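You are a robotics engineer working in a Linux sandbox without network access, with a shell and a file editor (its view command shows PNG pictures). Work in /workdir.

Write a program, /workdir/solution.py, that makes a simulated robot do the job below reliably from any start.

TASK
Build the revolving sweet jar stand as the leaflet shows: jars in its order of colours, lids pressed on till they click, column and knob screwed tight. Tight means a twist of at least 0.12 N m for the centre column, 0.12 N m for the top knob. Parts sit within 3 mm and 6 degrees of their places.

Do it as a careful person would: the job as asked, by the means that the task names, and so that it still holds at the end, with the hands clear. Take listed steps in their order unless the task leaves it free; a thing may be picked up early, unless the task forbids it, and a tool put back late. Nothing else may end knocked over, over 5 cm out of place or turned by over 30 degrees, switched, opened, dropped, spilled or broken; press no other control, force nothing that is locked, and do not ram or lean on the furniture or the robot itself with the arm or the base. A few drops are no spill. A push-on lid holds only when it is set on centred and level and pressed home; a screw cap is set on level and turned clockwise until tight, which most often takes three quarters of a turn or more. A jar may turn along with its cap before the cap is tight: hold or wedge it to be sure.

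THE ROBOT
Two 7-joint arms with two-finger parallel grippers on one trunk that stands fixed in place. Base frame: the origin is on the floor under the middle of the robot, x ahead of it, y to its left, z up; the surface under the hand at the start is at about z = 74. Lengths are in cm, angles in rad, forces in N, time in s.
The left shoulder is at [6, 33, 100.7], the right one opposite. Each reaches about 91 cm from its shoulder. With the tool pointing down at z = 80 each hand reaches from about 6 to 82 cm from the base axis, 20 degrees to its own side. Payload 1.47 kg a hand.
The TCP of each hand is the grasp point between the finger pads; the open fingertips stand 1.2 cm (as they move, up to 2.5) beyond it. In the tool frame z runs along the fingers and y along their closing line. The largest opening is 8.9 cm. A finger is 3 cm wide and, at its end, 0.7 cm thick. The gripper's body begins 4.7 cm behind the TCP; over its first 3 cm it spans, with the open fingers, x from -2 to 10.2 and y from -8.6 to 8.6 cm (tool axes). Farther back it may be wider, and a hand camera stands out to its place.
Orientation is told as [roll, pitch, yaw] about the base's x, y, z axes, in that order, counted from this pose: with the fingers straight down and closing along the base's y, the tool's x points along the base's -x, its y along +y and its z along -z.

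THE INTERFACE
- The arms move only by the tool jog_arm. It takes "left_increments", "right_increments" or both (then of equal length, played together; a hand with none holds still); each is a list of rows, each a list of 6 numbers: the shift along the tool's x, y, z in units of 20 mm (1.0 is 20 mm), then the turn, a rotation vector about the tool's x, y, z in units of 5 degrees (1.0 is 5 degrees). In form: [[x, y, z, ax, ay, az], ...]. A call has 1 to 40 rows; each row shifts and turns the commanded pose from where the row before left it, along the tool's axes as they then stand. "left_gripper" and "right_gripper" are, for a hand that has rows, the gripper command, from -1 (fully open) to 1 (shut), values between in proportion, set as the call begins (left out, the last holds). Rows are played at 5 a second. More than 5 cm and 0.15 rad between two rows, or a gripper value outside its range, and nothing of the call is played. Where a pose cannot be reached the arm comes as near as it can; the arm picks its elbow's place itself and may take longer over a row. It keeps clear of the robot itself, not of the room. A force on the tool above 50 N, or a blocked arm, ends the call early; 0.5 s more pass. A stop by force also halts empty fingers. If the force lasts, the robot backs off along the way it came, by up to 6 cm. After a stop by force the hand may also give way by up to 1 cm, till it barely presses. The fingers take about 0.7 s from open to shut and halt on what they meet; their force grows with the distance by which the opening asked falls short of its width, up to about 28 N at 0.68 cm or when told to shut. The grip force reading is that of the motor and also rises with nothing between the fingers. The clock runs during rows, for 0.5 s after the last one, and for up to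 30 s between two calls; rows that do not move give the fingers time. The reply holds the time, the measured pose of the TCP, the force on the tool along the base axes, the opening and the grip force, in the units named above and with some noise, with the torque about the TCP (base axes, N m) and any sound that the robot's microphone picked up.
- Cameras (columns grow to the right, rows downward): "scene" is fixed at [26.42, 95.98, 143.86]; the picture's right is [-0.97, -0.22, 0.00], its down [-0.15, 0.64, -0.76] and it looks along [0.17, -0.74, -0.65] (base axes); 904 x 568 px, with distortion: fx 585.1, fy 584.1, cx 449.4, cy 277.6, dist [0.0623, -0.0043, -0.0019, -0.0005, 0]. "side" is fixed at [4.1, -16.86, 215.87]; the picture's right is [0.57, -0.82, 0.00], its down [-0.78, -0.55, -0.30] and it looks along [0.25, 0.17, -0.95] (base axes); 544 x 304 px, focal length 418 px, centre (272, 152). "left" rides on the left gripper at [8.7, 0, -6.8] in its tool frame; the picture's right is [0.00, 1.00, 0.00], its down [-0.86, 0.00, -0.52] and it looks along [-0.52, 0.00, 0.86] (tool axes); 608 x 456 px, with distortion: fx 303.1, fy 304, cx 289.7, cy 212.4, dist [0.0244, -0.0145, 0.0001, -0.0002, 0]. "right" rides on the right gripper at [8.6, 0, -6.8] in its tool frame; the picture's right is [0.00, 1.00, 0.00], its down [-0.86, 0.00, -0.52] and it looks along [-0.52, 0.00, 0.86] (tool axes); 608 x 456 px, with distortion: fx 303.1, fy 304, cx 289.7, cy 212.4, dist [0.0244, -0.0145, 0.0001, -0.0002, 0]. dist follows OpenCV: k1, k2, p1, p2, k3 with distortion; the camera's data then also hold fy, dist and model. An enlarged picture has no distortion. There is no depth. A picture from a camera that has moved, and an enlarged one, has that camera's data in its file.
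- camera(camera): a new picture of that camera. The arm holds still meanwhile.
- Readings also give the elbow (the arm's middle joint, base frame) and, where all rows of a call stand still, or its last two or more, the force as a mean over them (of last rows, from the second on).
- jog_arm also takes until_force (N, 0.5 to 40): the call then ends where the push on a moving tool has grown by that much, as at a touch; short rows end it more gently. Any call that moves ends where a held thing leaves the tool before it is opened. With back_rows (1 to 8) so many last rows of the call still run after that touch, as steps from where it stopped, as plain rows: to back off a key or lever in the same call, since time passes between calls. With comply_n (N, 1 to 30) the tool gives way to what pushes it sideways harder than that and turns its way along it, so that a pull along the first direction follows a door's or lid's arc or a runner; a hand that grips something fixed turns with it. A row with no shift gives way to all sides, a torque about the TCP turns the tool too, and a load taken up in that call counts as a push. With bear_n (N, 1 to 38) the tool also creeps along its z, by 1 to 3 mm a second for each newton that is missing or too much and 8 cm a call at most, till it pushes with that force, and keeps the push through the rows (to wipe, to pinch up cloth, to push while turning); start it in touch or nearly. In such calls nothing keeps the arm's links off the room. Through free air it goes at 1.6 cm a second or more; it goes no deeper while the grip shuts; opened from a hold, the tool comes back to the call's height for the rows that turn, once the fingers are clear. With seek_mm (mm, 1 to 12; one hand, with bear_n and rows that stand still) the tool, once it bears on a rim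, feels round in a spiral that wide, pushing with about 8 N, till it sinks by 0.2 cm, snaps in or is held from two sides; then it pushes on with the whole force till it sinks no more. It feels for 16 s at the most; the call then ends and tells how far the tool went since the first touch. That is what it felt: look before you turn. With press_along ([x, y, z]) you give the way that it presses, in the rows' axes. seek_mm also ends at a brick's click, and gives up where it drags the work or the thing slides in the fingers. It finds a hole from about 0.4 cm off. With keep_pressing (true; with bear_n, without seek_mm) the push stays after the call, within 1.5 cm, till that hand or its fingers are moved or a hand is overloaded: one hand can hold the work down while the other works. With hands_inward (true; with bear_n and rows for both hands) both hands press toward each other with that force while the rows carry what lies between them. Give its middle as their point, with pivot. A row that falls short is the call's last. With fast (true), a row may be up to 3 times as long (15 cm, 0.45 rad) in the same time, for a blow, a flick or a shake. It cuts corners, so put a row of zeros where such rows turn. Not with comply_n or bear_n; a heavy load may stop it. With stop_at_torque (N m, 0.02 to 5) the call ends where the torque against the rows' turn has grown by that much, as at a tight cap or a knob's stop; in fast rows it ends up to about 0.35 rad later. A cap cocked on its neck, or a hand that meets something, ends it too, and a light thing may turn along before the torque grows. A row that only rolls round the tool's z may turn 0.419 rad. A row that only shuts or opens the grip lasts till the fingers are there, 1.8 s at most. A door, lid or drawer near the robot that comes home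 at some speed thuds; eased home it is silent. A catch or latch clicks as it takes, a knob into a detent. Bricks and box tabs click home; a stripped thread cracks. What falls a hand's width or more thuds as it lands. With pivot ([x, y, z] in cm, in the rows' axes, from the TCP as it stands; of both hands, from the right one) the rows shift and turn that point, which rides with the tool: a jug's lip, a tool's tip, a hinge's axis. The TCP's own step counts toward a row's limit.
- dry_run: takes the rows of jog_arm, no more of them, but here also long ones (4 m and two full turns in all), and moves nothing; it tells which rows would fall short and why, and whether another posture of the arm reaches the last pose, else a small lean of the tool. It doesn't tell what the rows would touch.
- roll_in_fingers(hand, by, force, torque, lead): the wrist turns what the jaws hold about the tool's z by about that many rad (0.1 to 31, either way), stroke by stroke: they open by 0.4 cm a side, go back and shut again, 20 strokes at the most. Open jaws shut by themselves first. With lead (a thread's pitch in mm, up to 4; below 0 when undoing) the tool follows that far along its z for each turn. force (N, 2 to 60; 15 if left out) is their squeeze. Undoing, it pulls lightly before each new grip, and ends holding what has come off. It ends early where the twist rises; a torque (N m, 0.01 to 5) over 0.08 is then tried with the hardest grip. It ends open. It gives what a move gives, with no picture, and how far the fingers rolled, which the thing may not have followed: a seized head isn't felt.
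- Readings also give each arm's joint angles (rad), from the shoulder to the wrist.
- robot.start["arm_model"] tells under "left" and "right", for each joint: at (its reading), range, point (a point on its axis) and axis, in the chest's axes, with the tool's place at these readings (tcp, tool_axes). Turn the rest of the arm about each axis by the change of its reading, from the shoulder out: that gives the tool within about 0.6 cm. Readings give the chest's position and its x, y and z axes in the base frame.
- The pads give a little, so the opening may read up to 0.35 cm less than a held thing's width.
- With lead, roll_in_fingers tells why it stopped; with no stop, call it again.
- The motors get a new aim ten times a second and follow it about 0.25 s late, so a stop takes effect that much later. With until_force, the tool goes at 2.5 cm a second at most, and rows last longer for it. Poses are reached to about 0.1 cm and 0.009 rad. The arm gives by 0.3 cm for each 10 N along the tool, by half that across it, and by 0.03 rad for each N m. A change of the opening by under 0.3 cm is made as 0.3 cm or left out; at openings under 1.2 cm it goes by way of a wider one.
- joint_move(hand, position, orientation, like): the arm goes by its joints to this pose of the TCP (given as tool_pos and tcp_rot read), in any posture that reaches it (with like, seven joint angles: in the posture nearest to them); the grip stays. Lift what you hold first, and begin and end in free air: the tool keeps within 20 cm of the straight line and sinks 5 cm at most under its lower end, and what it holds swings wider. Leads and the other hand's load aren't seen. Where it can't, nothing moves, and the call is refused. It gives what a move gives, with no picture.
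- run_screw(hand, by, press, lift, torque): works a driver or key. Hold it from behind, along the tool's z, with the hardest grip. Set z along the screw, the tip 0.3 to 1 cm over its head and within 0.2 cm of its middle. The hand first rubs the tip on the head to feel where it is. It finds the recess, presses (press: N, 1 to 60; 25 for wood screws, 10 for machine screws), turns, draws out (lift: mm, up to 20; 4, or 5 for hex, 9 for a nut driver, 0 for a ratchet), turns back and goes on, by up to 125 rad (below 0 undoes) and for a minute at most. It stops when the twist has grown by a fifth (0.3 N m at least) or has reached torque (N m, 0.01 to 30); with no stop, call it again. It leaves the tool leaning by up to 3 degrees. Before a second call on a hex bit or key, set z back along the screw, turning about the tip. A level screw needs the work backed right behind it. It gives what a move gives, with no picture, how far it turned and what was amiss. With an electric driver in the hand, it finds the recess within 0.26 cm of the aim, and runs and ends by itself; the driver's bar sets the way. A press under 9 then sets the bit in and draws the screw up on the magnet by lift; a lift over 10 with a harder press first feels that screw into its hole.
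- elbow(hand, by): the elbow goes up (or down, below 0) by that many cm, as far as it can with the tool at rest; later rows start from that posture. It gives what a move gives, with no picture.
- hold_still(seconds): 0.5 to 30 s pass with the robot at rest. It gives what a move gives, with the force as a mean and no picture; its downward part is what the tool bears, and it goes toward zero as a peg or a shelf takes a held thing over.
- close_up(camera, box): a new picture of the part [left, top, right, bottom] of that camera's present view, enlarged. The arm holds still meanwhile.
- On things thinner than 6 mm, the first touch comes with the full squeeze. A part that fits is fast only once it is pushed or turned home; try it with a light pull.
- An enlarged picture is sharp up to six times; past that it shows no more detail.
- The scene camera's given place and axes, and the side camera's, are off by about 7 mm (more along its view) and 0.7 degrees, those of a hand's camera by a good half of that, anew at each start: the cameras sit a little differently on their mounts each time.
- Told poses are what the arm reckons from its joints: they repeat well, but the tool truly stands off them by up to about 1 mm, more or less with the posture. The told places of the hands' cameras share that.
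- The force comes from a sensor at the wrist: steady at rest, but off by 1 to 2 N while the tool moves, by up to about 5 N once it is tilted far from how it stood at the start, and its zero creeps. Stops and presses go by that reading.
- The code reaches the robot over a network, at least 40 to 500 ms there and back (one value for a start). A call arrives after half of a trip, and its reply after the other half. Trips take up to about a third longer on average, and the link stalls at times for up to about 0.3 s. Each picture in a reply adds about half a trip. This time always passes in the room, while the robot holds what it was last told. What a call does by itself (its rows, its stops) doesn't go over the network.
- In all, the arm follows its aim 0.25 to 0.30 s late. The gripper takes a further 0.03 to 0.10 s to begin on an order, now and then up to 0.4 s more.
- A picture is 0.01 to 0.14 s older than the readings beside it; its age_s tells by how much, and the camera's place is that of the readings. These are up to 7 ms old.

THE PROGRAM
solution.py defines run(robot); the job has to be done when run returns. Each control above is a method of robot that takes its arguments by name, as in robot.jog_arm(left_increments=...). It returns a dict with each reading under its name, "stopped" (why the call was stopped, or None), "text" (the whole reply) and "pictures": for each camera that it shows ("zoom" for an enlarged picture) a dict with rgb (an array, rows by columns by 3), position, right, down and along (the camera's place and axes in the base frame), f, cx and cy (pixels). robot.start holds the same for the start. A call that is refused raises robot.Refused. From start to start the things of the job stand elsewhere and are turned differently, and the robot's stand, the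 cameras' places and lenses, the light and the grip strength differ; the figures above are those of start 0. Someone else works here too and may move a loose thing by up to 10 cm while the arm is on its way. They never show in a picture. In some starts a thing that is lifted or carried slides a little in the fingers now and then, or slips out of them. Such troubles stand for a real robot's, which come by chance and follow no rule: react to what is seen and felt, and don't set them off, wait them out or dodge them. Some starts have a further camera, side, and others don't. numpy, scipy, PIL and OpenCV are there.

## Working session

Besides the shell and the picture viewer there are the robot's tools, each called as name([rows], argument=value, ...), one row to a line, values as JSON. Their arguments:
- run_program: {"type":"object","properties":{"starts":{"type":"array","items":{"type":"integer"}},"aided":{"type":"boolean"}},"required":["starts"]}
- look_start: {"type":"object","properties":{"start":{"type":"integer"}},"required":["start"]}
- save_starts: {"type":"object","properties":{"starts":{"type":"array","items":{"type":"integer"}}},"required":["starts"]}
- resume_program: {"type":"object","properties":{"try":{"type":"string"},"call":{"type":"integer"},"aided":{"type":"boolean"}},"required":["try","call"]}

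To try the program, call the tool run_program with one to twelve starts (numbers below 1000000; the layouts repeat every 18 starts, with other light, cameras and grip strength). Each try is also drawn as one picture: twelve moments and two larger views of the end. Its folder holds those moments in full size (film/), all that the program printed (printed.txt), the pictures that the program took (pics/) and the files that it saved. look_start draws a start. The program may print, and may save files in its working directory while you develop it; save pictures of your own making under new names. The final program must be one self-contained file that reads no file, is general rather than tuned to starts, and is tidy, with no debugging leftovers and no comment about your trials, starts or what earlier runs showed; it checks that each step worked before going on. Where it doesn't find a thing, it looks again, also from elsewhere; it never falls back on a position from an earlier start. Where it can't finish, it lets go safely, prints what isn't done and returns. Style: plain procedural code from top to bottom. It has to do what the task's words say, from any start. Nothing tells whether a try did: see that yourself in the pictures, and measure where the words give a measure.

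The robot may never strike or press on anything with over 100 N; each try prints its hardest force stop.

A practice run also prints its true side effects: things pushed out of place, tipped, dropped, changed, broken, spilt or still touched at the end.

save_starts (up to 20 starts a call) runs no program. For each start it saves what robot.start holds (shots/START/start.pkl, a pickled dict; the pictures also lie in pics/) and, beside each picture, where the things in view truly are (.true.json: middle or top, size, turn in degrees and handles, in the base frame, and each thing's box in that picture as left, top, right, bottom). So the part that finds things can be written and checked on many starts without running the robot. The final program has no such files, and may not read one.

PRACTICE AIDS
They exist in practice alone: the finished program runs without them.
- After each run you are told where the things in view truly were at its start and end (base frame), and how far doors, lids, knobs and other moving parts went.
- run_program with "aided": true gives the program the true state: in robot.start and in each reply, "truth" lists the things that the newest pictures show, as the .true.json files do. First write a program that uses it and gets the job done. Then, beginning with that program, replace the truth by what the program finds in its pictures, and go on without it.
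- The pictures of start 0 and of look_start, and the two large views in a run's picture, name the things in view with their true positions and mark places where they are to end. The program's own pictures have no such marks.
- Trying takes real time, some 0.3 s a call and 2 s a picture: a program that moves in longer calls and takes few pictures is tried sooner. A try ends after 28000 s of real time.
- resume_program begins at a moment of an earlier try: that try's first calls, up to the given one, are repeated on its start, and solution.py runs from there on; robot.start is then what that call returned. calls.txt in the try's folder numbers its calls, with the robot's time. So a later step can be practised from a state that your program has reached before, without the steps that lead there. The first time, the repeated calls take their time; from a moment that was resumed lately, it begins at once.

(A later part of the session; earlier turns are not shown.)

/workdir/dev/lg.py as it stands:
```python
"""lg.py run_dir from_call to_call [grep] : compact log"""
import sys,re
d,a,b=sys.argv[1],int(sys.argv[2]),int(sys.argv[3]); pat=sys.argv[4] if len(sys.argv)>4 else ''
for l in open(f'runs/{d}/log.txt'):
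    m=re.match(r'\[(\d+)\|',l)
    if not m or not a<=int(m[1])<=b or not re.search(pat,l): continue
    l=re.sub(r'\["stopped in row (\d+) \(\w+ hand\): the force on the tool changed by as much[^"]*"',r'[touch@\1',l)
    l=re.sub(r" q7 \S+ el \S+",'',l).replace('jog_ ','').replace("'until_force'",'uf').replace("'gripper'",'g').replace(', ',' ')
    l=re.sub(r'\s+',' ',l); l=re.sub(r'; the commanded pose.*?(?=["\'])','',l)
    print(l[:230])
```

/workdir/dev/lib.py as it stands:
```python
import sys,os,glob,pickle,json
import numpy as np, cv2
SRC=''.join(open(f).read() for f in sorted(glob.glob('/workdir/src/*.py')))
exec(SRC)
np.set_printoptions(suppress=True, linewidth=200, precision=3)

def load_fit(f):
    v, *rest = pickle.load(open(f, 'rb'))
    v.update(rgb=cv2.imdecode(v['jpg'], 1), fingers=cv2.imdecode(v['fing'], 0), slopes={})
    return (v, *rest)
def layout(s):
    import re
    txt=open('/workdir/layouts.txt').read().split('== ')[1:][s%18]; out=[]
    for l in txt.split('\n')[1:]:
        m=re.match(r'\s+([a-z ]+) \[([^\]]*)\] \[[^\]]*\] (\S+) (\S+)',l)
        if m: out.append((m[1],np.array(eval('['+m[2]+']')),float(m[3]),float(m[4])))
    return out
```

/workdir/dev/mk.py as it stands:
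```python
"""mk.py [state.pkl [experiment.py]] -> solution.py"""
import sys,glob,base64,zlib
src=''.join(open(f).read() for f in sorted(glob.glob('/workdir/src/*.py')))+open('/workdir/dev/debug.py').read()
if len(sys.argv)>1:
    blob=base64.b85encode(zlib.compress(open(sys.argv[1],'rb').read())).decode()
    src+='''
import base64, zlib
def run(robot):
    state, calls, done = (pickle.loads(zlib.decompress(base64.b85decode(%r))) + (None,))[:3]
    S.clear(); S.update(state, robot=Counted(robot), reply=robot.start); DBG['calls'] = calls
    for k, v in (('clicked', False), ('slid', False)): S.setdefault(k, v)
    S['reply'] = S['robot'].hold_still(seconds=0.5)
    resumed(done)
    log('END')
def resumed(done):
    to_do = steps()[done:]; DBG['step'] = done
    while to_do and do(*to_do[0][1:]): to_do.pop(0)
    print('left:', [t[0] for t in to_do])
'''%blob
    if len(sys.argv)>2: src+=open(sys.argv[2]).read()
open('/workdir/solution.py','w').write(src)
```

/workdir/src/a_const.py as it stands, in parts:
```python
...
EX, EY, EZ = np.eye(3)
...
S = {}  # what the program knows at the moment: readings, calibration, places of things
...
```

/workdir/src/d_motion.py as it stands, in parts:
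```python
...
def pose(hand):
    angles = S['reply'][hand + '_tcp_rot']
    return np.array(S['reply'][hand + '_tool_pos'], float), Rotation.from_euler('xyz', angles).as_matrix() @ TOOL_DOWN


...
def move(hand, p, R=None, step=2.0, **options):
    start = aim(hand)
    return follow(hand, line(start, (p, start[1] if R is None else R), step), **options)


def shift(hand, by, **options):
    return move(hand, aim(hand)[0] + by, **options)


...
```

```bash
cd /workdir; dmesg 2>/dev/null | tail -5; cat /sys/fs/cgroup/memory.events 2>/dev/null; cat /sys/fs/cgroup/memory.peak /sys/fs/cgroup/memory.max 2>/dev/null; free -m; /usr/bin/time -v python3 dev/t_survey.py $(dirname $(ls runs/*/survey.pkl | head -1)) 2>&1 | grep -i "maximum res"; python3 dev/lg.py 027_start47 44 100 | cut -c1-230
```

```text
               total        used        free      shared  buff/cache   available
Mem:            3984         327        3705          13         151        3657
Swap:              0           0           0
[44|87s] r 12 {uf: 4} [41.91 -15.98 76.83] [-0.002 -0.107 -2.876] F [0.4 -0.1 0.1] gap 2.76 [touch@10] 
[45|88s] r 1 {g: -0.07} [41.91 -15.98 76.83] [-0.002 -0.107 -2.876] F [0.1 0.1 -0.1] gap 4.75 
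[46|90s] r 2 [41.85 -15.99 80.87] [-0.002 -0.105 -2.876] F [0.2 0.2 -0.1] gap 4.75 
[48|96s] r 23 [37.42 -50.31 109.97] [0.004 0.0 2.138] F [0.1 0.0 -0.1] gap 4.75 
[50|106s] l 40 {g: -0.04} [41.86 -16.01 82.66] [-0.002 -0.002 -2.88] F [0.0 0.1 0.0] gap 4.56 
[51|106s] fit f006_c51_bearing o [ 42.06 -15.95 74.03] d [0.06 0.05 0. ] axis [0. 0. 1.] yaw -149.8 score 0.95 ERR [ 0.06 -0.05 0.03] tilt 0 yaw -143.0 
[51|106s] GRIP bearing 1 left [0.26 0. 0. ] True 0.0 cost 0.42 
[52|108s] l 1 [42.09 -15.92 82.68] [-0.002 -0.002 -2.88] F [-0.2 0.0 0.2] gap 4.56 
[53|110s] l 12 {uf: 5} [42.08 -15.95 81.67] [-0.005 -0.001 -2.88] F [0.0 -0.3 0.9] gap 4.56 [touch@4] 
[54|111s] l 1 {g: -0.04} [42.1 -15.94 81.68] [-0.004 -0.001 -2.88] F [-0.2 0.3 0.2] gap 4.56 
[55|112s] l 3 [42.09 -15.93 87.71] [0.0 0.0 -2.88] F [0.1 0.2 0.0] gap 4.56 
[55|112s] LOSE bearing 1 [ 42.06 -15.95 74.03] None since lift 37.3 
[55|112s] TROUBLE Trouble('the bearing 1 was not where the fingers went') 
[57|122s] l 39 [37.51 50.42 109.54] [0.007 -0.005 -2.145] F [0.2 0.1 0.2] gap 4.56 
[59|129s] r 26 {g: -1.0} [40.63 -12.18 101.05] [-0.002 0.0 -1.208] F [0.2 -0.1 0.2] gap 8.88 
[60|129s] SPOTTED bearing 1 42,-16 0.97 MISSING [] 
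[62|137s] r 26 [37.81 -50.32 110.04] [-0.005 0.0 2.145] F [0.4 0.0 -0.3] gap 8.88 
[64|146s] l 40 {g: -0.04} [42.25 -15.87 82.57] [-0.002 -0.004 2.623] F [-0.3 0.3 0.1] gap 4.56 
[65|146s] fit f007_c65_bearing o [ 42. -15.98 74.03] d [ 0.01 -0.07 0. ] axis [0. 0. 1.] yaw 0.0 score 0.95 ERR [ 0. -0.08 0.03] tilt 0 yaw -143.0 
[65|146s] GRIP bearing 1 left [5.76 0. 0. ] True 0.0 cost 0.43 
[66|148s] l 1 [42.04 -15.99 82.64] [0.004 0.002 2.614] F [-0.1 0.4 -0.4] gap 4.56 
[67|150s] l 12 {uf: 5} [42.01 -15.98 81.36] [0.003 0.005 2.614] F [-0.1 0.3 -0.2] gap 4.56 [touch@5] 
[68|151s] l 1 {g: -0.04} [42.01 -15.96 81.39] [0.005 0.005 2.614] F [-0.7 0.1 -0.2] gap 4.56 
[69|153s] l 3 [42.02 -15.93 87.32] [0.0 0.002 2.615] F [-0.1 0.3 0.1] gap 4.56 
[69|153s] LOSE bearing 1 [ 42. -15.98 74.03] None since lift 40.4 
[69|153s] TROUBLE Trouble('the bearing 1 was not where the fingers went') 
[71|162s] l 39 [37.34 50.17 110.23] [-0.004 0.0 -2.134] F [-0.1 0.2 0.0] gap 4.56 
[73|169s] r 26 {g: -1.0} [40.63 -12.21 101.05] [-0.004 -0.002 -1.199] F [0.3 -0.1 -0.2] gap 8.88 
[74|169s] SPOTTED bearing 1 42,-16 1.00 MISSING [] 
[76|176s] r 26 [37.63 -50.3 110.08] [0.0 -0.002 2.142] F [0.4 0.0 -0.2] gap 8.88 
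[78|186s] l 40 {g: -0.04} [41.97 -15.95 82.57] [-0.002 -0.003 0.52] F [0.1 0.2 0.0] gap 4.56 
[79|186s] fit f008_c79_bearing o [ 41.91 -15.91 74.03] d [-0.07 -0. 0. ] axis [0. 0. 1.] yaw 0.0 score 0.97 ERR [-0.09 -0.01 0.03] tilt 0 yaw -143.0 
[79|186s] GRIP bearing 1 left [3.67 0. 0. ] True 0.0 cost 0.81 
[80|188s] l 1 [41.88 -15.84 82.67] [-0.002 -0.003 0.529] F [-0.1 0.3 -0.2] gap 4.56 
[81|190s] l 13 {uf: 5} [41.95 -15.89 81.09] [-0.002 -0.003 0.529] F [-0.2 0.6 0.1] gap 4.56 [touch@6] 
[82|191s] l 1 {g: -0.04} [41.93 -15.9 81.14] [-0.002 -0.003 0.529] F [0.1 0.3 -0.1] gap 4.56 
[83|193s] l 3 [41.92 -15.86 87.07] [-0.002 -0.003 0.529] F [-0.1 0.3 -0.1] gap 4.56 
[83|193s] LOSE bearing 1 [ 41.91 -15.91 74.03] None since lift 39.9 
[83|193s] TROUBLE Trouble('the bearing 1 was not where the fingers went') 
[85|202s] l 39 [37.72 50.29 110.09] [-0.002 0.002 -2.145] F [0.0 0.4 0.0] gap 4.56 
[87|209s] r 26 {g: -1.0} [40.63 -12.19 101.06] [-0.001 0.001 -1.203] F [0.5 0.1 -0.2] gap 8.88 
[88|209s] SPOTTED bearing 1 42,-16 1.00 MISSING [] 
[90|216s] r 26 [37.56 -50.25 110.01] [-0.004 0.004 2.14] F [0.5 0.1 -0.2] gap 8.88 
[92|226s] l 40 {g: -0.04} [42.1 -16.04 82.71] [0.002 0.005 1.572] F [-0.3 0.3 0.0] gap 4.56 
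[93|226s] fit f009_c93_bearing o [ 41.94 -16. 74.03] d [-0.07 -0.06 0. ] axis [0. 0. 1.] yaw 0.0 score 0.95 ERR [-0.06 -0.1 0.03] tilt 0 yaw -143.0 
[93|226s] GRIP bearing 1 left [4.71 0. 0. ] True 0.0 cost 1.34 
[94|228s] l 1 [42.01 -15.94 82.67] [0.004 -0.004 1.572] F [0.0 0.1 0.1] gap 4.56 
[95|232s] l 13 {uf: 5} [41.95 -16.1 76.67] [0.004 -0.004 1.572] F [0.1 0.4 -0.2] gap 4.56 
[96|233s] l 1 {g: 1.0} [41.95 -16.1 76.69] [0.004 -0.004 1.572] F [-0.2 0.4 -0.2] gap 2.95 
[97|233s] fit f010_c97_bearing o [ 41.93 -15.84 73.87] d [-0.01 0.16 -0.16] axis [ 0. -0.02 1. ] yaw 0.0 score 0.77 ERR [-0.07 0.05 -0.13] tilt 0 yaw -143.0 
[98|235s] l 3 [41.97 -16.01 79.67] [0.004 -0.004 1.572] F [-0.1 0.2 -0.7] gap 2.95 
[100|240s] l 18 [52.95 11.17 86.79] [-0.005 -0.005 1.572] F [0.0 0.4 -0.5] gap 2.95 
```

```bash
cd /workdir; ls runs/027_start47 | grep -v "^f[0-9]\|^state" ; ls runs/027_start47/film; grep -n "^\[53|\|^\[67|\|^\[81|" runs/027_start47/log.txt | cut -c1-600; sed -n 50,56p runs/027_start47/calls.txt | cut -c1-400
```

```text
calls.txt
film
film.png
log.txt
pics
printed.txt
solution.py
w060.pkl
w074.pkl
w088.pkl
w491.pkl
00_0s.png
01_42s.png
02_88s.png
03_137s.png
04_216s.png
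05_297s.png
06_488s.png
07_672s.png
08_926s.png
09_1158s.png
10_1352s.png
11_1516s.png
36:[53|110s] jog_ l 12 {'until_force': 5} [42.08, -15.95, 81.67] [-0.005, -0.001, -2.88] F [0.0, -0.3, 0.9] gap 4.56 q7 1.34/1.20 el 121/121 ["stopped in row 4 (left hand): the force on the tool changed by as much as was asked; the commanded pose now lies on the row's line, as far along as the tool got"]
49:[67|150s] jog_ l 12 {'until_force': 5} [42.01, -15.98, 81.36] [0.003, 0.005, 2.614] F [-0.1, 0.3, -0.2] gap 4.56 q7 0.56/0.41 el 121/121 ["stopped in row 5 (left hand): the force on the tool changed by as much as was asked; the commanded pose now lies on the row's line, as far along as the tool got"]
62:[81|190s] jog_ l 13 {'until_force': 5} [41.95, -15.89, 81.09] [-0.002, -0.003, 0.529] F [-0.2, 0.6, 0.1] gap 4.56 q7 -1.51/-1.67 el 121/121 ["stopped in row 6 (left hand): the force on the tool changed by as much as was asked; the commanded pose now lies on the row's line, as far along as the tool got"]
50 105.9 s jog_arm
51 106.4 s close_up
52 107.9 s jog_arm
53 109.6 s jog_arm
54 110.8 s jog_arm
55 112.4 s jog_arm
56 113.0 s dry_run
```

View /workdir/runs/027_start47/film.png

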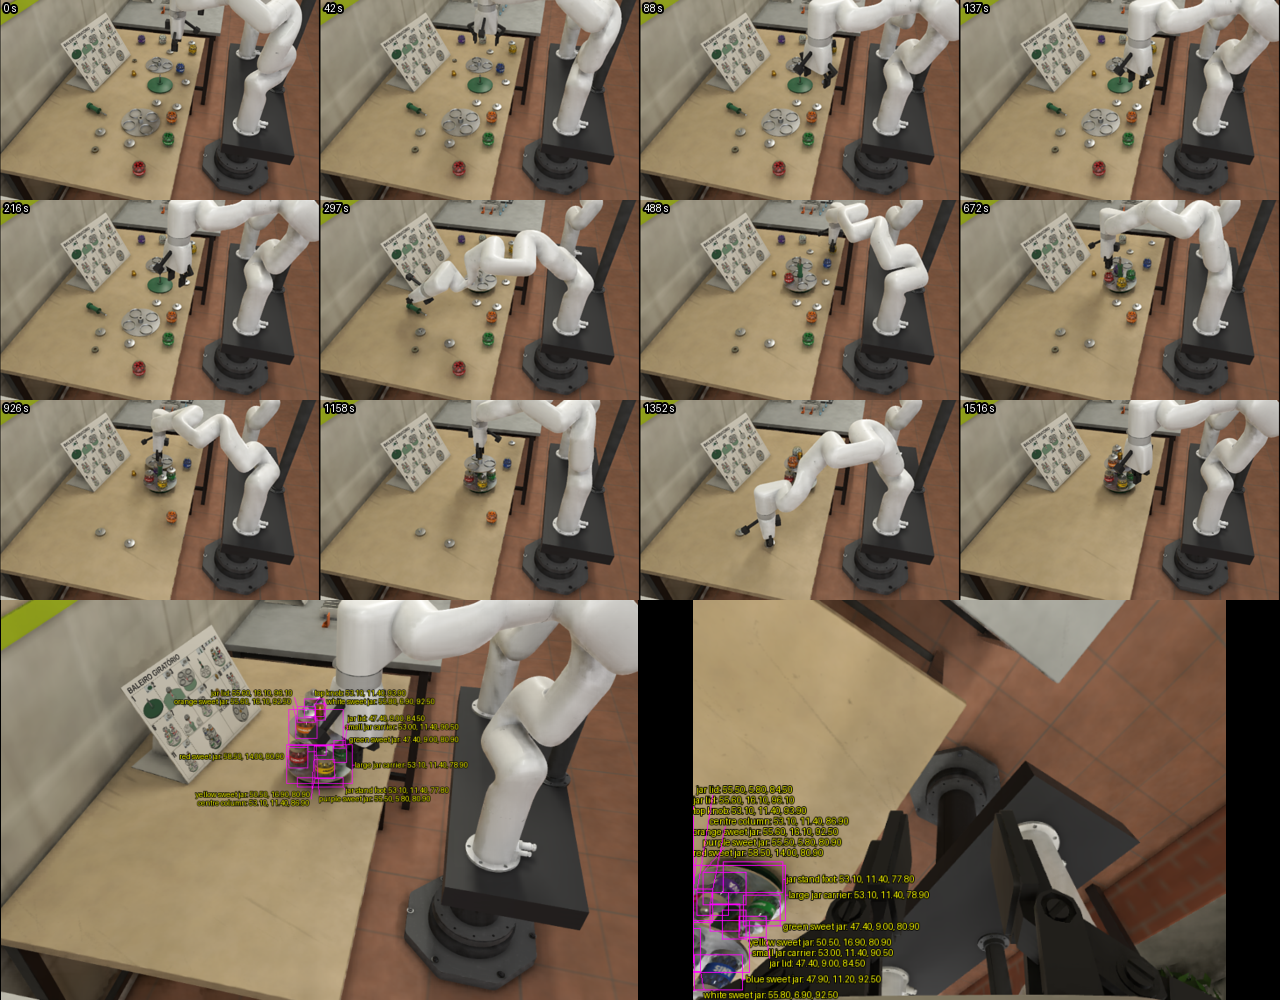

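```bash
cd /workdir; python3 dev/lg.py 027_start47 192 220 | cut -c1-210
```

```text
[192|508s] fit f035_c192_largecarrier o [53.01 11.34 77.43] d [-0.12 -0.01 0. ] axis [0.04 0.03 1. ] yaw 24.6 score 0.64 ERR [-0.03 -0.02 -0.07] tilt 3 yaw -110.0 
[192|508s] STEP add_jar ('green jar' 'large carrier' 2) real 1659s cpu 115s 
[194|515s] l 20 {g: -0.53} [39.87 51.49 85.16] [-0.002 -0.001 -2.616] F [-0.3 0.1 -0.1] gap 6.76 
[195|515s] fit f036_c195_jar o [39.87 51.66 74.03] d [-0.02 0.16 0. ] axis [0. 0. 1.] yaw 0.0 score 0.73 ERR [-0.03 -0.04 0.03] tilt 0 yaw -171.0 
[195|515s] GRIP green jar left [0.52 0. 0. ] True 0.0 cost 1.01 
[196|517s] l 1 [39.95 51.6 84.95] [-0.002 -0.001 -2.616] F [-0.3 0.1 -0.3] gap 6.76 
[197|520s] l 13 {uf: 5} [39.91 51.76 78.82] [-0.002 -0.001 -2.616] F [-0.5 0.1 0.2] gap 6.76 
[198|522s] l 1 {g: 1.0} [39.89 51.76 78.87] [0.0 0.0 -2.616] F [-0.2 0.2 0.4] gap 5.12 
[199|522s] fit f037_c199_jar o [39.76 51.67 74.03] d [-0.08 -0.05 -0. ] axis [0.02 0.01 1. ] yaw -0.0 score 0.66 ERR [-0.08 -0.09 0.03] tilt 0 yaw -171.0 
[200|525s] l 3 [39.8 51.78 81.8] [-0.002 0.0 -2.616] F [-0.7 0.1 -1.7] gap 5.12 
[202|532s] l 31 [47.3 8.65 85.95] [-0.004 -0.002 1.047] F [-0.5 0.1 -1.2] gap 5.08 
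[203|532s] fit f038_c203_jar o [47.36 8.81 80.25] d [ 0. 0.1 -0.86] axis [-0.01 -0. 1. ] yaw -150.1 score 0.50 ERR [-0.07 -0.11 0.25] tilt 1 yaw 42.0 
[203|532s] LOAD green jar slid(tool) [-0.05 0.04 0.85] rot [0. 0.02 0. ] before ERR [-0.06 -0.19 1.11] tilt 1 yaw 42.0 after ERR [-0.07 -0.13 0.26] tilt 1 yaw 42.0 
[204|532s] fit f039_c204_largecarrier o [52.95 11.33 77.43] d [-0.06 -0.01 0. ] axis [0.03 0.02 1. ] yaw 24.4 score 0.80 ERR [-0.11 -0.03 -0.07] tilt 3 yaw -110.0 
[205|535s] l 1 [47.28 8.66 85.97] [0.002 -0.021 1.047] F [-0.5 0.2 -1.4] gap 5.08 
[206|538s] l 15 {uf: 4} [47.3 8.61 83.81] [0.002 -0.021 1.047] F [-0.3 0.1 -0.6] gap 5.08 [touch@11] 
[207|538s] fit f040_c207_jar o [47.31 8.58 76.57] d [-0.03 -0.22 -1.55] axis [0.02 0.03 1. ] yaw -150.1 score 0.51 ERR [-0.13 -0.24 -1.33] tilt 2 yaw 42.0 
[207|538s] LOAD green jar slid(tool) [ 0.14 -0.09 1.55] rot [0. 0.06 0. ] before ERR [-0.16 -0.12 0.22] tilt 2 yaw 42.0 after ERR [-0.13 -0.26 -1.33] tilt 2 yaw 42.0 
[208|543s] l 16 {uf: 10} [47.26 8.72 88.19] [0.002 -0.021 1.047] F [-0.3 0.3 -1.5] gap 5.08 
[209|543s] fit f041_c209_jar o [47.35 8.89 82.53] d [0.12 0.28 1.57] axis [0.01 0.01 1. ] yaw -150.1 score 0.51 ERR [-0.13 -0.1 0.23] tilt 2 yaw 42.0 
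[209|543s] LOAD green jar slid(tool) [-0.16 0.03 -1.58] rot [-0. -0.03 -0. ] before ERR [-0.17 -0.25 -1.35] tilt 2 yaw 42.0 after ERR [-0.13 -0.12 0.24] tilt 2 yaw 42.0 
[210|543s] fit f042_c210_largecarrier o [52.93 11.35 77.43] d [-0.03 0.02 0. ] axis [0.02 0.02 1. ] yaw 24.1 score 0.93 ERR [-0.14 -0.02 0.03] tilt 2 yaw -111.0 
[211|546s] l 1 [47.14 8.57 88.18] [0.0 -0.052 1.047] F [-0.8 0.1 -2.2] gap 5.08 
[212|550s] l 19 {uf: 4} [47.18 8.53 83.78] [-0.007 -0.05 1.049] F [-0.4 0.1 1.0] gap 5.08 [touch@15] 
[213|550s] fit f043_c213_jar o [47.32 8.68 76.91] d [-0.04 -0.05 -1.22] axis [0. 0.02 1. ] yaw -150.0 score 0.52 ERR [-0.07 -0.17 -0.99] tilt 4 yaw 42.0 
[213|550s] LOAD green jar slid(tool) [0.1 0. 1.22] rot [ 0. 0.04 -0. ] before ERR [-0.06 -0.16 0.23] tilt 4 yaw 42.0 after ERR [-0.07 -0.19 -0.99] tilt 4 yaw 42.0 
[214|554s] l 15 {uf: 10} [47.13 8.52 88.0] [-0.007 -0.051 1.047] F [-0.3 0.3 -1.5] gap 5.08 
[215|554s] fit f044_c215_jar o [47.33 8.83 82.09] d [0.09 0.25 0.96] axis [-0.01 0. 1. ] yaw -150.1 score 0.47 ERR [-0.09 0.05 -0.01] tilt 4 yaw 42.0 
[215|554s] LOAD green jar slid(tool) [-0.18 0.03 -0.96] rot [-0. -0.01 0. ] before ERR [-0.12 -0.1 -0.97] tilt 4 yaw 42.0 after ERR [-0.09 0.03 -0. ] tilt 4 yaw 42.0 
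[216|554s] fit f045_c216_largecarrier o [52.95 11.37 77.43] d [ 0.02 0.02 -0. ] axis [0.01 0.01 1. ] yaw 24.1 score 0.90 ERR [-0.13 -0.02 0.03] tilt 1 yaw -111.0 
[217|557s] l 1 [47.03 8.4 87.99] [0.009 -0.078 1.039] F [-0.6 0.4 -1.4] gap 5.08 
[218|561s] l 18 {uf: 4} [47.19 8.4 83.8] [-0.005 -0.077 1.049] F [-0.6 0.2 1.0] gap 5.08 [touch@15] 
[219|562s] l 1 {g: -0.59} [47.13 8.45 83.76] [-0.005 -0.075 1.049] F [-0.9 0.3 -0.3] gap 7.12 
[220|564s] l 4 [47.11 8.41 91.78] [-0.005 -0.075 1.049] F [-0.5 0.0 -0.5] gap 7.12 
```

```bash
cd /workdir; python3 dev/lg.py 027_start24 252 268 | cut -c1-210; echo;  python3 dev/lg.py 027_start33 435 452 | cut -c1-210
```

```text
[253|579s] l 32 {g: 0.23} [27.93 -6.05 83.93] [0.002 0.002 -2.353] F [-0.5 -0.3 -0.1] gap 3.41 
[254|579s] fit f055_c254_lid o [28.25 -6.06 74.15] d [ 0.25 -0.06 0. ] axis [-0. -0. 1.] yaw -15.1 score 0.98 ERR [ 0.15 -0.06 0.15] tilt 0 yaw 126.0 
[254|579s] GRIP lid 2 left [0.79 0. 0. ] True 0.0 cost 0.93 
[255|581s] l 1 [28.34 -5.99 83.92] [-0.007 0.0 -2.361] F [-0.4 -0.6 0.0] gap 3.41 
[256|584s] l 12 {uf: 5} [28.25 -6.05 77.93] [-0.007 0.0 -2.361] F [-0.4 -0.3 -0.1] gap 3.41 
[257|586s] l 1 {g: 1.0} [28.24 -6.04 77.93] [-0.007 0.0 -2.361] F [-0.5 -0.4 0.0] gap 0.0 
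[258|587s] l 1 {g: 0.23} [28.24 -6.04 77.93] [-0.007 0.0 -2.361] F [-0.3 -0.4 0.0] gap 3.41 
[259|589s] l 3 [28.17 -6.07 83.99] [-0.002 0.0 -2.361] F [-0.4 -0.3 -0.2] gap 3.41 
[259|589s] LOSE lid 2 [28.25 -6.06 74.15] None since lift 38.1 
[259|589s] TROUBLE Trouble('the lid 2 was not where the fingers went') 
[261|593s] l 12 {g: -1.0} [31.95 -4.26 101.16] [-0.002 -0.002 -2.693] F [-0.8 -0.3 0.0] gap 8.88 
[262|593s] SPOTTED lid 2 33,-2 0.88 MISSING [] 
[264|599s] l 11 {g: 0.23} [32.44 -2.11 83.97] [-0.004 0.0 2.88] F [-0.5 -0.2 0.7] gap 3.41 
[265|599s] fit f056_c265_lid o [32.5 -1.99 74.15] d [-0.05 -0.03 0. ] axis [0. 0. 1.] yaw 0.0 score 0.99 ERR [0.1 0.01 0.15] tilt 0 yaw 126.0 
[265|599s] recognise [32.5 -1.99 74.15] [0. 0. 1.] score 0.99 
[265|599s] recognise [32.5 -1.99 74.15] [0. 0. 1.] score 0.99 
[265|599s] GRIP lid 2 left [6.02 0. 0. ] True 0.0 cost 0.95 
[266|601s] l 1 [32.58 -1.92 83.92] [0.007 0.005 2.882] F [-0.7 -0.3 -0.1] gap 3.41 
[267|604s] l 12 {uf: 5} [32.49 -1.88 77.89] [0.007 0.005 2.882] F [-0.4 -0.6 0.0] gap 3.41 
[268|605s] l 1 {g: 1.0} [32.49 -1.87 77.91] [0.007 0.005 2.884] F [-0.4 -0.4 0.2] gap 1.76 

[436|1033s] l 20 {g: 0.23} [55.37 -17.11 84.0] [0.007 0.005 -3.14] F [-0.7 -0.4 0.8] gap 3.39 
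[437|1033s] fit f102_c437_lid o [ 55.45 -17.06 74.07] d [ 0.19 -0.04 0. ] axis [0. 0. 1.] yaw 0.0 score 0.99 ERR? 
[437|1033s] GRIP lid 2 left [0. 0. 0.] True 0.0 cost 1.25 
[438|1035s] l 1 [55.49 -17.03 83.82] [-0.003 -0.002 -3.14] F [-0.7 -0.6 1.3] gap 3.39 
[439|1038s] l 12 {uf: 5} [55.41 -17.07 77.87] [-0.003 -0.004 -3.14] F [-0.9 -0.6 1.2] gap 3.39 
[440|1040s] l 1 {g: 1.0} [55.43 -17.05 77.88] [-0.003 -0.002 -3.14] F [-0.8 -0.4 1.2] gap 0.0 
[441|1041s] l 1 {g: 0.23} [55.43 -17.05 77.88] [-0.003 -0.002 -3.14] F [-0.9 -0.5 1.2] gap 3.39 
[442|1043s] l 3 [55.49 -16.98 83.79] [-0.003 -0.002 -3.14] F [-0.9 -0.5 1.0] gap 3.39 
[442|1043s] LOSE lid 2 [ 55.45 -17.06 74.07] None since lift 32.0 
[442|1043s] TROUBLE Trouble('the lid 2 was not where the fingers went') 
[444|1052s] l 40 [41.08 48.33 109.38] [0.004 0.002 -2.208] F [-0.8 -0.3 1.1] gap 3.39 
[445|1054s] l 4 [37.67 50.16 110.21] [0.002 0.002 -2.14] F [-0.7 -0.3 1.1] gap 3.39 
[447|1060s] r 25 {g: -1.0} [54.49 -13.21 101.03] [0.002 0.004 -1.33] F [0.0 -0.1 0.2] gap 8.89 
[448|1060s] SPOTTED lid 2 56,-9 0.90 MISSING [] 
[450|1068s] r 25 [37.52 -50.31 109.99] [-0.005 0.0 2.147] F [0.1 -0.1 0.1] gap 8.89 
[452|1077s] l 39 {g: 0.23} [56.0 -9.37 83.91] [0.005 0.006 1.309] F [-0.7 -0.6 1.3] gap 3.39 
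```

```bash
cd /workdir; python3 - <<'E'
import cv2,numpy as np,glob
ims=[cv2.imread(glob.glob(f'runs/027_start47/f{n:03d}_*.jpg')[0]) for n in (37,38,40,41,43,44)]
ims=[cv2.resize(i,(600,450)) for i in ims]
cv2.imwrite('v/a.jpg',np.vstack([np.hstack(ims[:3]),np.hstack(ims[3:])]))
E
```

```text
(no output)
```

View /workdir/v/a.jpg

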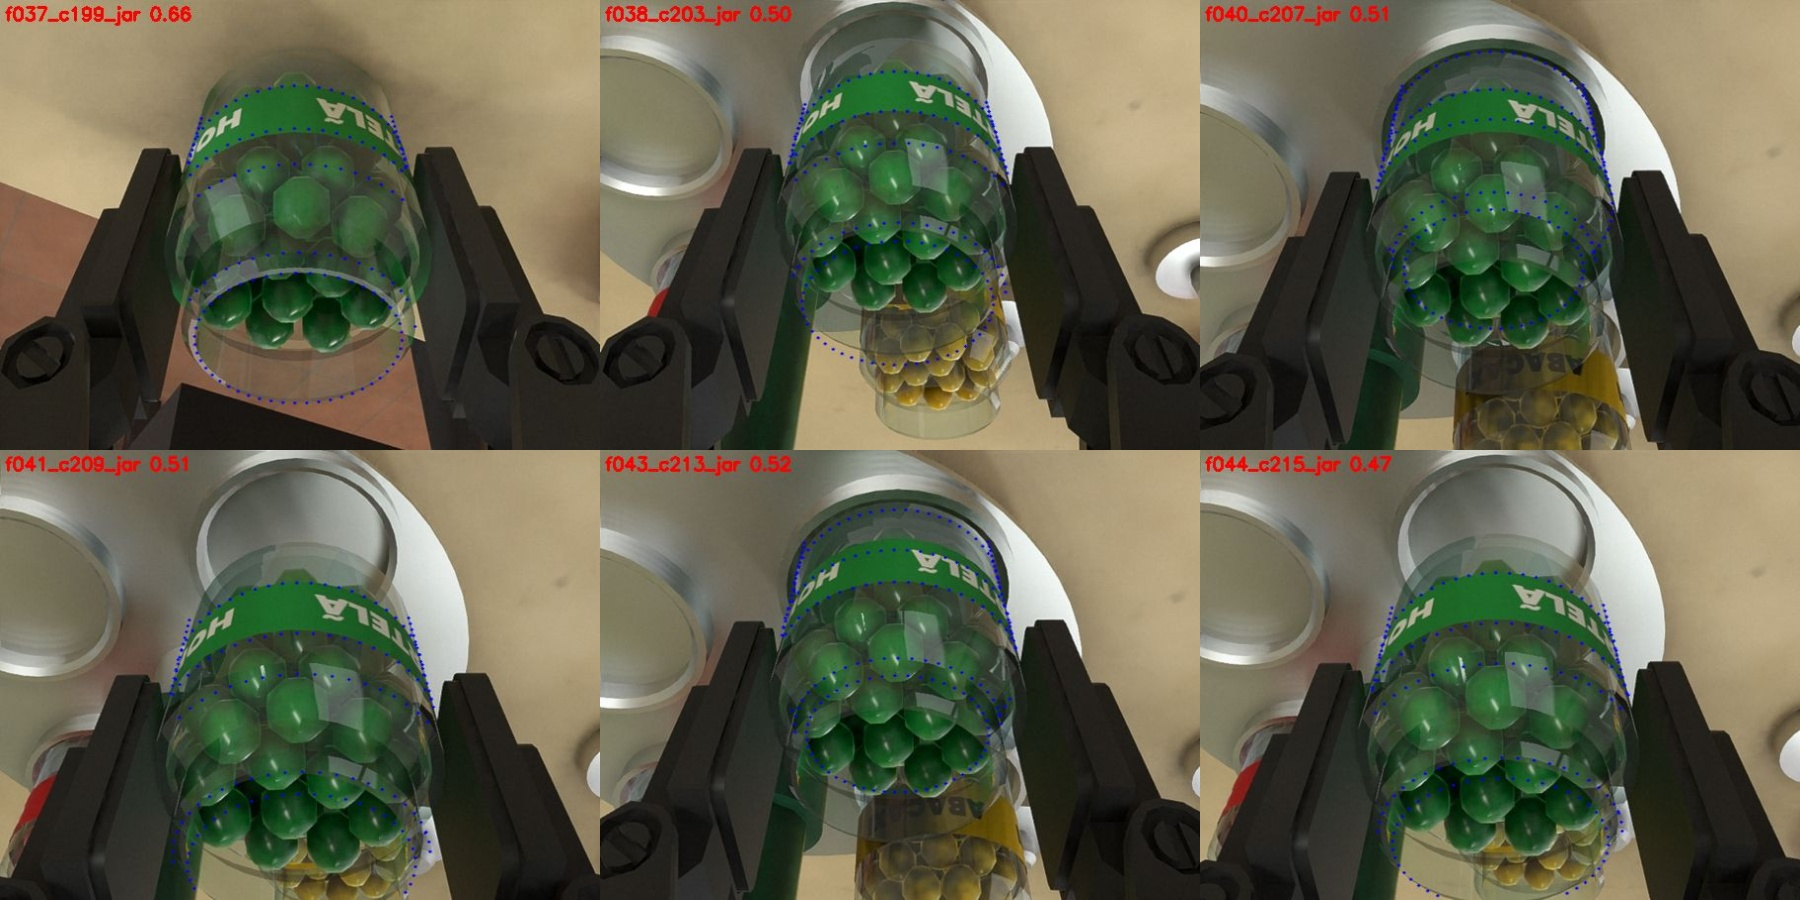

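```bash
cd /workdir; ls runs/027_start47/state_00*; cat > dev/e16.py <<'E'
def resumed(done):
    print(S['reply']['left_joint angles'], S['reply']['left_elbow'])
    p0, R = pose('left')
    def show(tag): 
        r = S['reply']; print(tag, r['left_tool_pos'], r['left_force'], r['left_ft_torque'], r['left_joint angles'], r['left_elbow'], r['stopped'], r.get('heard'))
    for k in range(2):
        move('left', p0 - 5 * EZ, R, step=0.5, until_force=5); show('uf5')
        if k == 0:
            for c in ('scene', 'left'):
                cv2.imwrite('e_%s.jpg' % c, S['robot'].camera(camera=c)['pictures'][c]['rgb'][:, :, ::-1])
        move('left', p0 - 5 * EZ, R, step=0.5, until_force=5); show('again')
        move('left', p0, R); show('up')
    for k in range(8):
        shift('left', -0.5 * EZ); show('step')
    print(S['reply']['text'])
E
python3 dev/mk.py $(ls runs/027_start47/state_00* | sed -n 3p) dev/e16.py; cat dev/t_span.py
```

```text
runs/027_start47/state_0000.pkl
runs/027_start47/state_0025.pkl
runs/027_start47/state_0029.pkl
"""load fits of real runs: does a wider search change them?"""
exec(open('dev/lib.py').read())
import collections
worst=collections.defaultdict(list)
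for f in sorted(glob.glob('runs/025_start*/f[0-9]*.pkl')):
    v,part,shifts,turns,span,swing,others,pivot,r=pickle.load(open(f,'rb'))
    if len(shifts)!=3 or span!=0.5 or len(turns)!=1: continue
    v=load_fit(f)[0]
    n=fit(v,part,shifts,turns,0.9)
    d=np.linalg.norm(middle_of(n)-middle_of(r)); worst[part['kind']].append((d,r['score']))
    if d>.15: print(f,'%.2f'%d,'%.2f %.2f'%(r['score'],n['score']))
for k,w in worst.items(): w=np.array(w); print(k,len(w),'max d %.2f'%w[:,0].max(),'score min %.2f p5 %.2f med %.2f'%(w[:,1].min(),*np.percentile(w[:,1],[5,50])))
```

resume_program(try="027_start47", call=52, aided=true)

```text
start 47: the program ran to its end; ended at 126 s after 17 calls; force stops 0; side effects: cj jar blue is still touched; picture: runs/028_start47/film.png
truly, at the start (base frame, cm): jar stand foot middle [53.1, 11.4, 77.8], turned -83.0 degrees; thrust bearing middle [70.2, 62.7, 74.5], turned -161.0 degrees; large jar carrier middle [55.7, 41.7, 75.5], turned -94.0 degrees; red sweet jar middle [48.2, 69.4, 77.1], turned 76.0 degrees; yellow sweet jar middle [40.1, -27.6, 77.1], turned 27.0 degrees; green sweet jar middle [39.9, 51.7, 77.1], turned -171.0 degrees; purple sweet jar middle [76.7, -33.0, 77.1], turned 7.0 degrees; thrust bearing middle [74.6, -9.6, 74.5], turned 3.0 degrees; small jar carrier middle [58.3, -8.5, 75.5], turned -90.0 degrees; orange sweet jar middle [41.1, 37.9, 77.1], turned -83.0 degrees; blue sweet jar middle [44.3, -4.2, 77.1], turned -19.0 degrees; white sweet jar middle [62.4, -36.7, 77.1], turned -29.0 degrees; centre column middle [78.6, 40.0, 75.6], turned 157.0 degrees; top knob middle [70.5, 5.0, 75.3], turned -154.0 degrees; jar lid middle [56.7, 56.1, 75.3], turned -101.0 degrees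; jar lid middle [40.4, 27.6, 75.3], turned 178.0 degrees
truly, at the end (base frame, cm): jar stand foot middle [53.1, 11.4, 77.8], turned -83.0 degrees; thrust bearing middle [70.2, 62.7, 74.5], turned -161.0 degrees; large jar carrier middle [55.7, 41.7, 75.5], turned -94.0 degrees; red sweet jar middle [48.2, 69.4, 77.1], turned 76.0 degrees; yellow sweet jar middle [40.1, -27.6, 77.1], turned 27.0 degrees; green sweet jar middle [39.9, 51.7, 77.1], turned -171.0 degrees; purple sweet jar middle [76.7, -33.0, 77.1], turned 7.0 degrees; thrust bearing middle [42.0, -15.9, 74.5], turned -143.0 degrees; small jar carrier middle [58.3, -8.5, 75.5], turned -90.0 degrees; orange sweet jar middle [41.1, 37.9, 77.1], turned -83.0 degrees; blue sweet jar middle [41.4, -11.3, 77.3], turned -18.0 degrees; white sweet jar middle [62.4, -36.7, 77.1], turned -29.0 degrees; centre column middle [78.6, 40.0, 75.6], turned 157.0 degrees; top knob middle [70.5, 5.0, 75.3], turned -154.0 degrees; jar lid middle [56.7, 56.1, 75.3], turned -101.0 degrees; jar lid middle [40.4, 27.6, 75.3], turned 178.0 degrees
s much as was asked; the commanded pose now lies on the row's line, as far along as the tool got None
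again [42.12, -15.92, 81.71] [-0.5, 0.3, 0.1] [-0.02, -0.02, 0.0] [0.691, 0.648, 0.302, 1.607, -0.229, 0.918, 1.337] [21.67, 17.99, 120.99] stopped in row 3 (left hand): the force on the tool changed by as much as was asked; the commanded pose now lies on the row's line, as far along as the tool got None
up [42.05, -15.9, 82.64] [0.3, 0.2, -0.3] [0.0, 0.04, -0.01] [0.689, 0.639, 0.307, 1.592, -0.218, 0.953, 1.33] [21.61, 18.11, 121.29] None None
step [42.01, -15.96, 82.22] [0.0, 0.1, 0.1] [-0.01, -0.01, -0.01] [0.691, 0.646, 0.305, 1.592, -0.22, 0.944, 1.332] [21.72, 18.01, 121.11] None None
step [42.04, -15.99, 81.7] [0.0, -0.1, -0.1] [0.02, -0.01, -0.01] [0.693, 0.654, 0.302, 1.593, -0.222, 0.934, 1.332] [21.81, 17.9, 120.9] None None
step [42.08, -16.04, 81.66] [-1.1, 1.5, 7.3] [0.28, 0.1, 0.02] [0.695, 0.658, 0.3, 1.588, -0.223, 0.937, 1.335] [21.8, 17.81, 120.78] None None
step [42.11, -16.2, 81.66] [-2.2, 2.0, 13.8] [0.46, 0.15, 0.06] [0.7, 0.663, 0.298, 1.578, -0.227, 0.942, 1.337] [21.81, 17.6, 120.71] None None
step [42.16, -16.33, 81.67] [-2.3, 2.4, 20.5] [0.71, 0.23, 0.06] [0.703, 0.668, 0.297, 1.571, -0.229, 0.946, 1.34] [21.9, 17.52, 120.59] None None
step [42.18, -16.4, 81.63] [-3.1, 2.7, 26.7] [0.94, 0.29, 0.08] [0.707, 0.674, 0.295, 1.562, -0.23, 0.951, 1.342] [21.9, 17.41, 120.51] None None
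step [42.24, -16.55, 81.63] [-3.6, 2.2, 31.4] [1.15, 0.32, 0.1] [0.712, 0.679, 0.293, 1.552, -0.232, 0.956, 1.346] [21.88, 17.3, 120.39] None None
step [42.22, -16.84, 81.62] [-4.2, 1.2, 38.4] [1.36, 0.47, 0.14] [0.717, 0.686, 0.291, 1.541, -0.234, 0.96, 1.347] [21.91, 17.09, 120.2] None None
time_s: 125.5
left_tool_pos: [42.22, -16.84, 81.62]
left_tcp_rot: [-0.012, 0.005, -2.876]
left_force: [-4.2, 1.2, 38.4]
left_ft_torque: [1.36, 0.47, 0.14]
left_finger_gap: 4.8
left_finger_force: 7.0
left_joint angles: [0.717, 0.686, 0.291, 1.541, -0.234, 0.96, 1.347]
left_elbow: [21.91, 17.09, 120.2]
right_tool_pos: [37.41, -50.23, 109.97]
right_tcp_rot: [0.003, 0.0, 2.14]
right_force: [0.2, -0.2, -0.1]
right_ft_torque: [0.04, 0.03, 0.0]
right_finger_gap: 4.75
right_finger_force: 0.1
right_joint angles: [0.262, -0.494, -0.569, 2.04, -0.26, 1.531, 0.763]
right_elbow: [-2.91, -38.32, 128.6]
left joints allow a turn about the tool's z of: [4.887, -2.269]
chest position: [-0.05, 0.01, 100.7]
chest axes: [[1.0, 0.0, 0.0006], [0.0, 1.0, -0.0002], [-0.0006, 0.0002, 1.0]]
```

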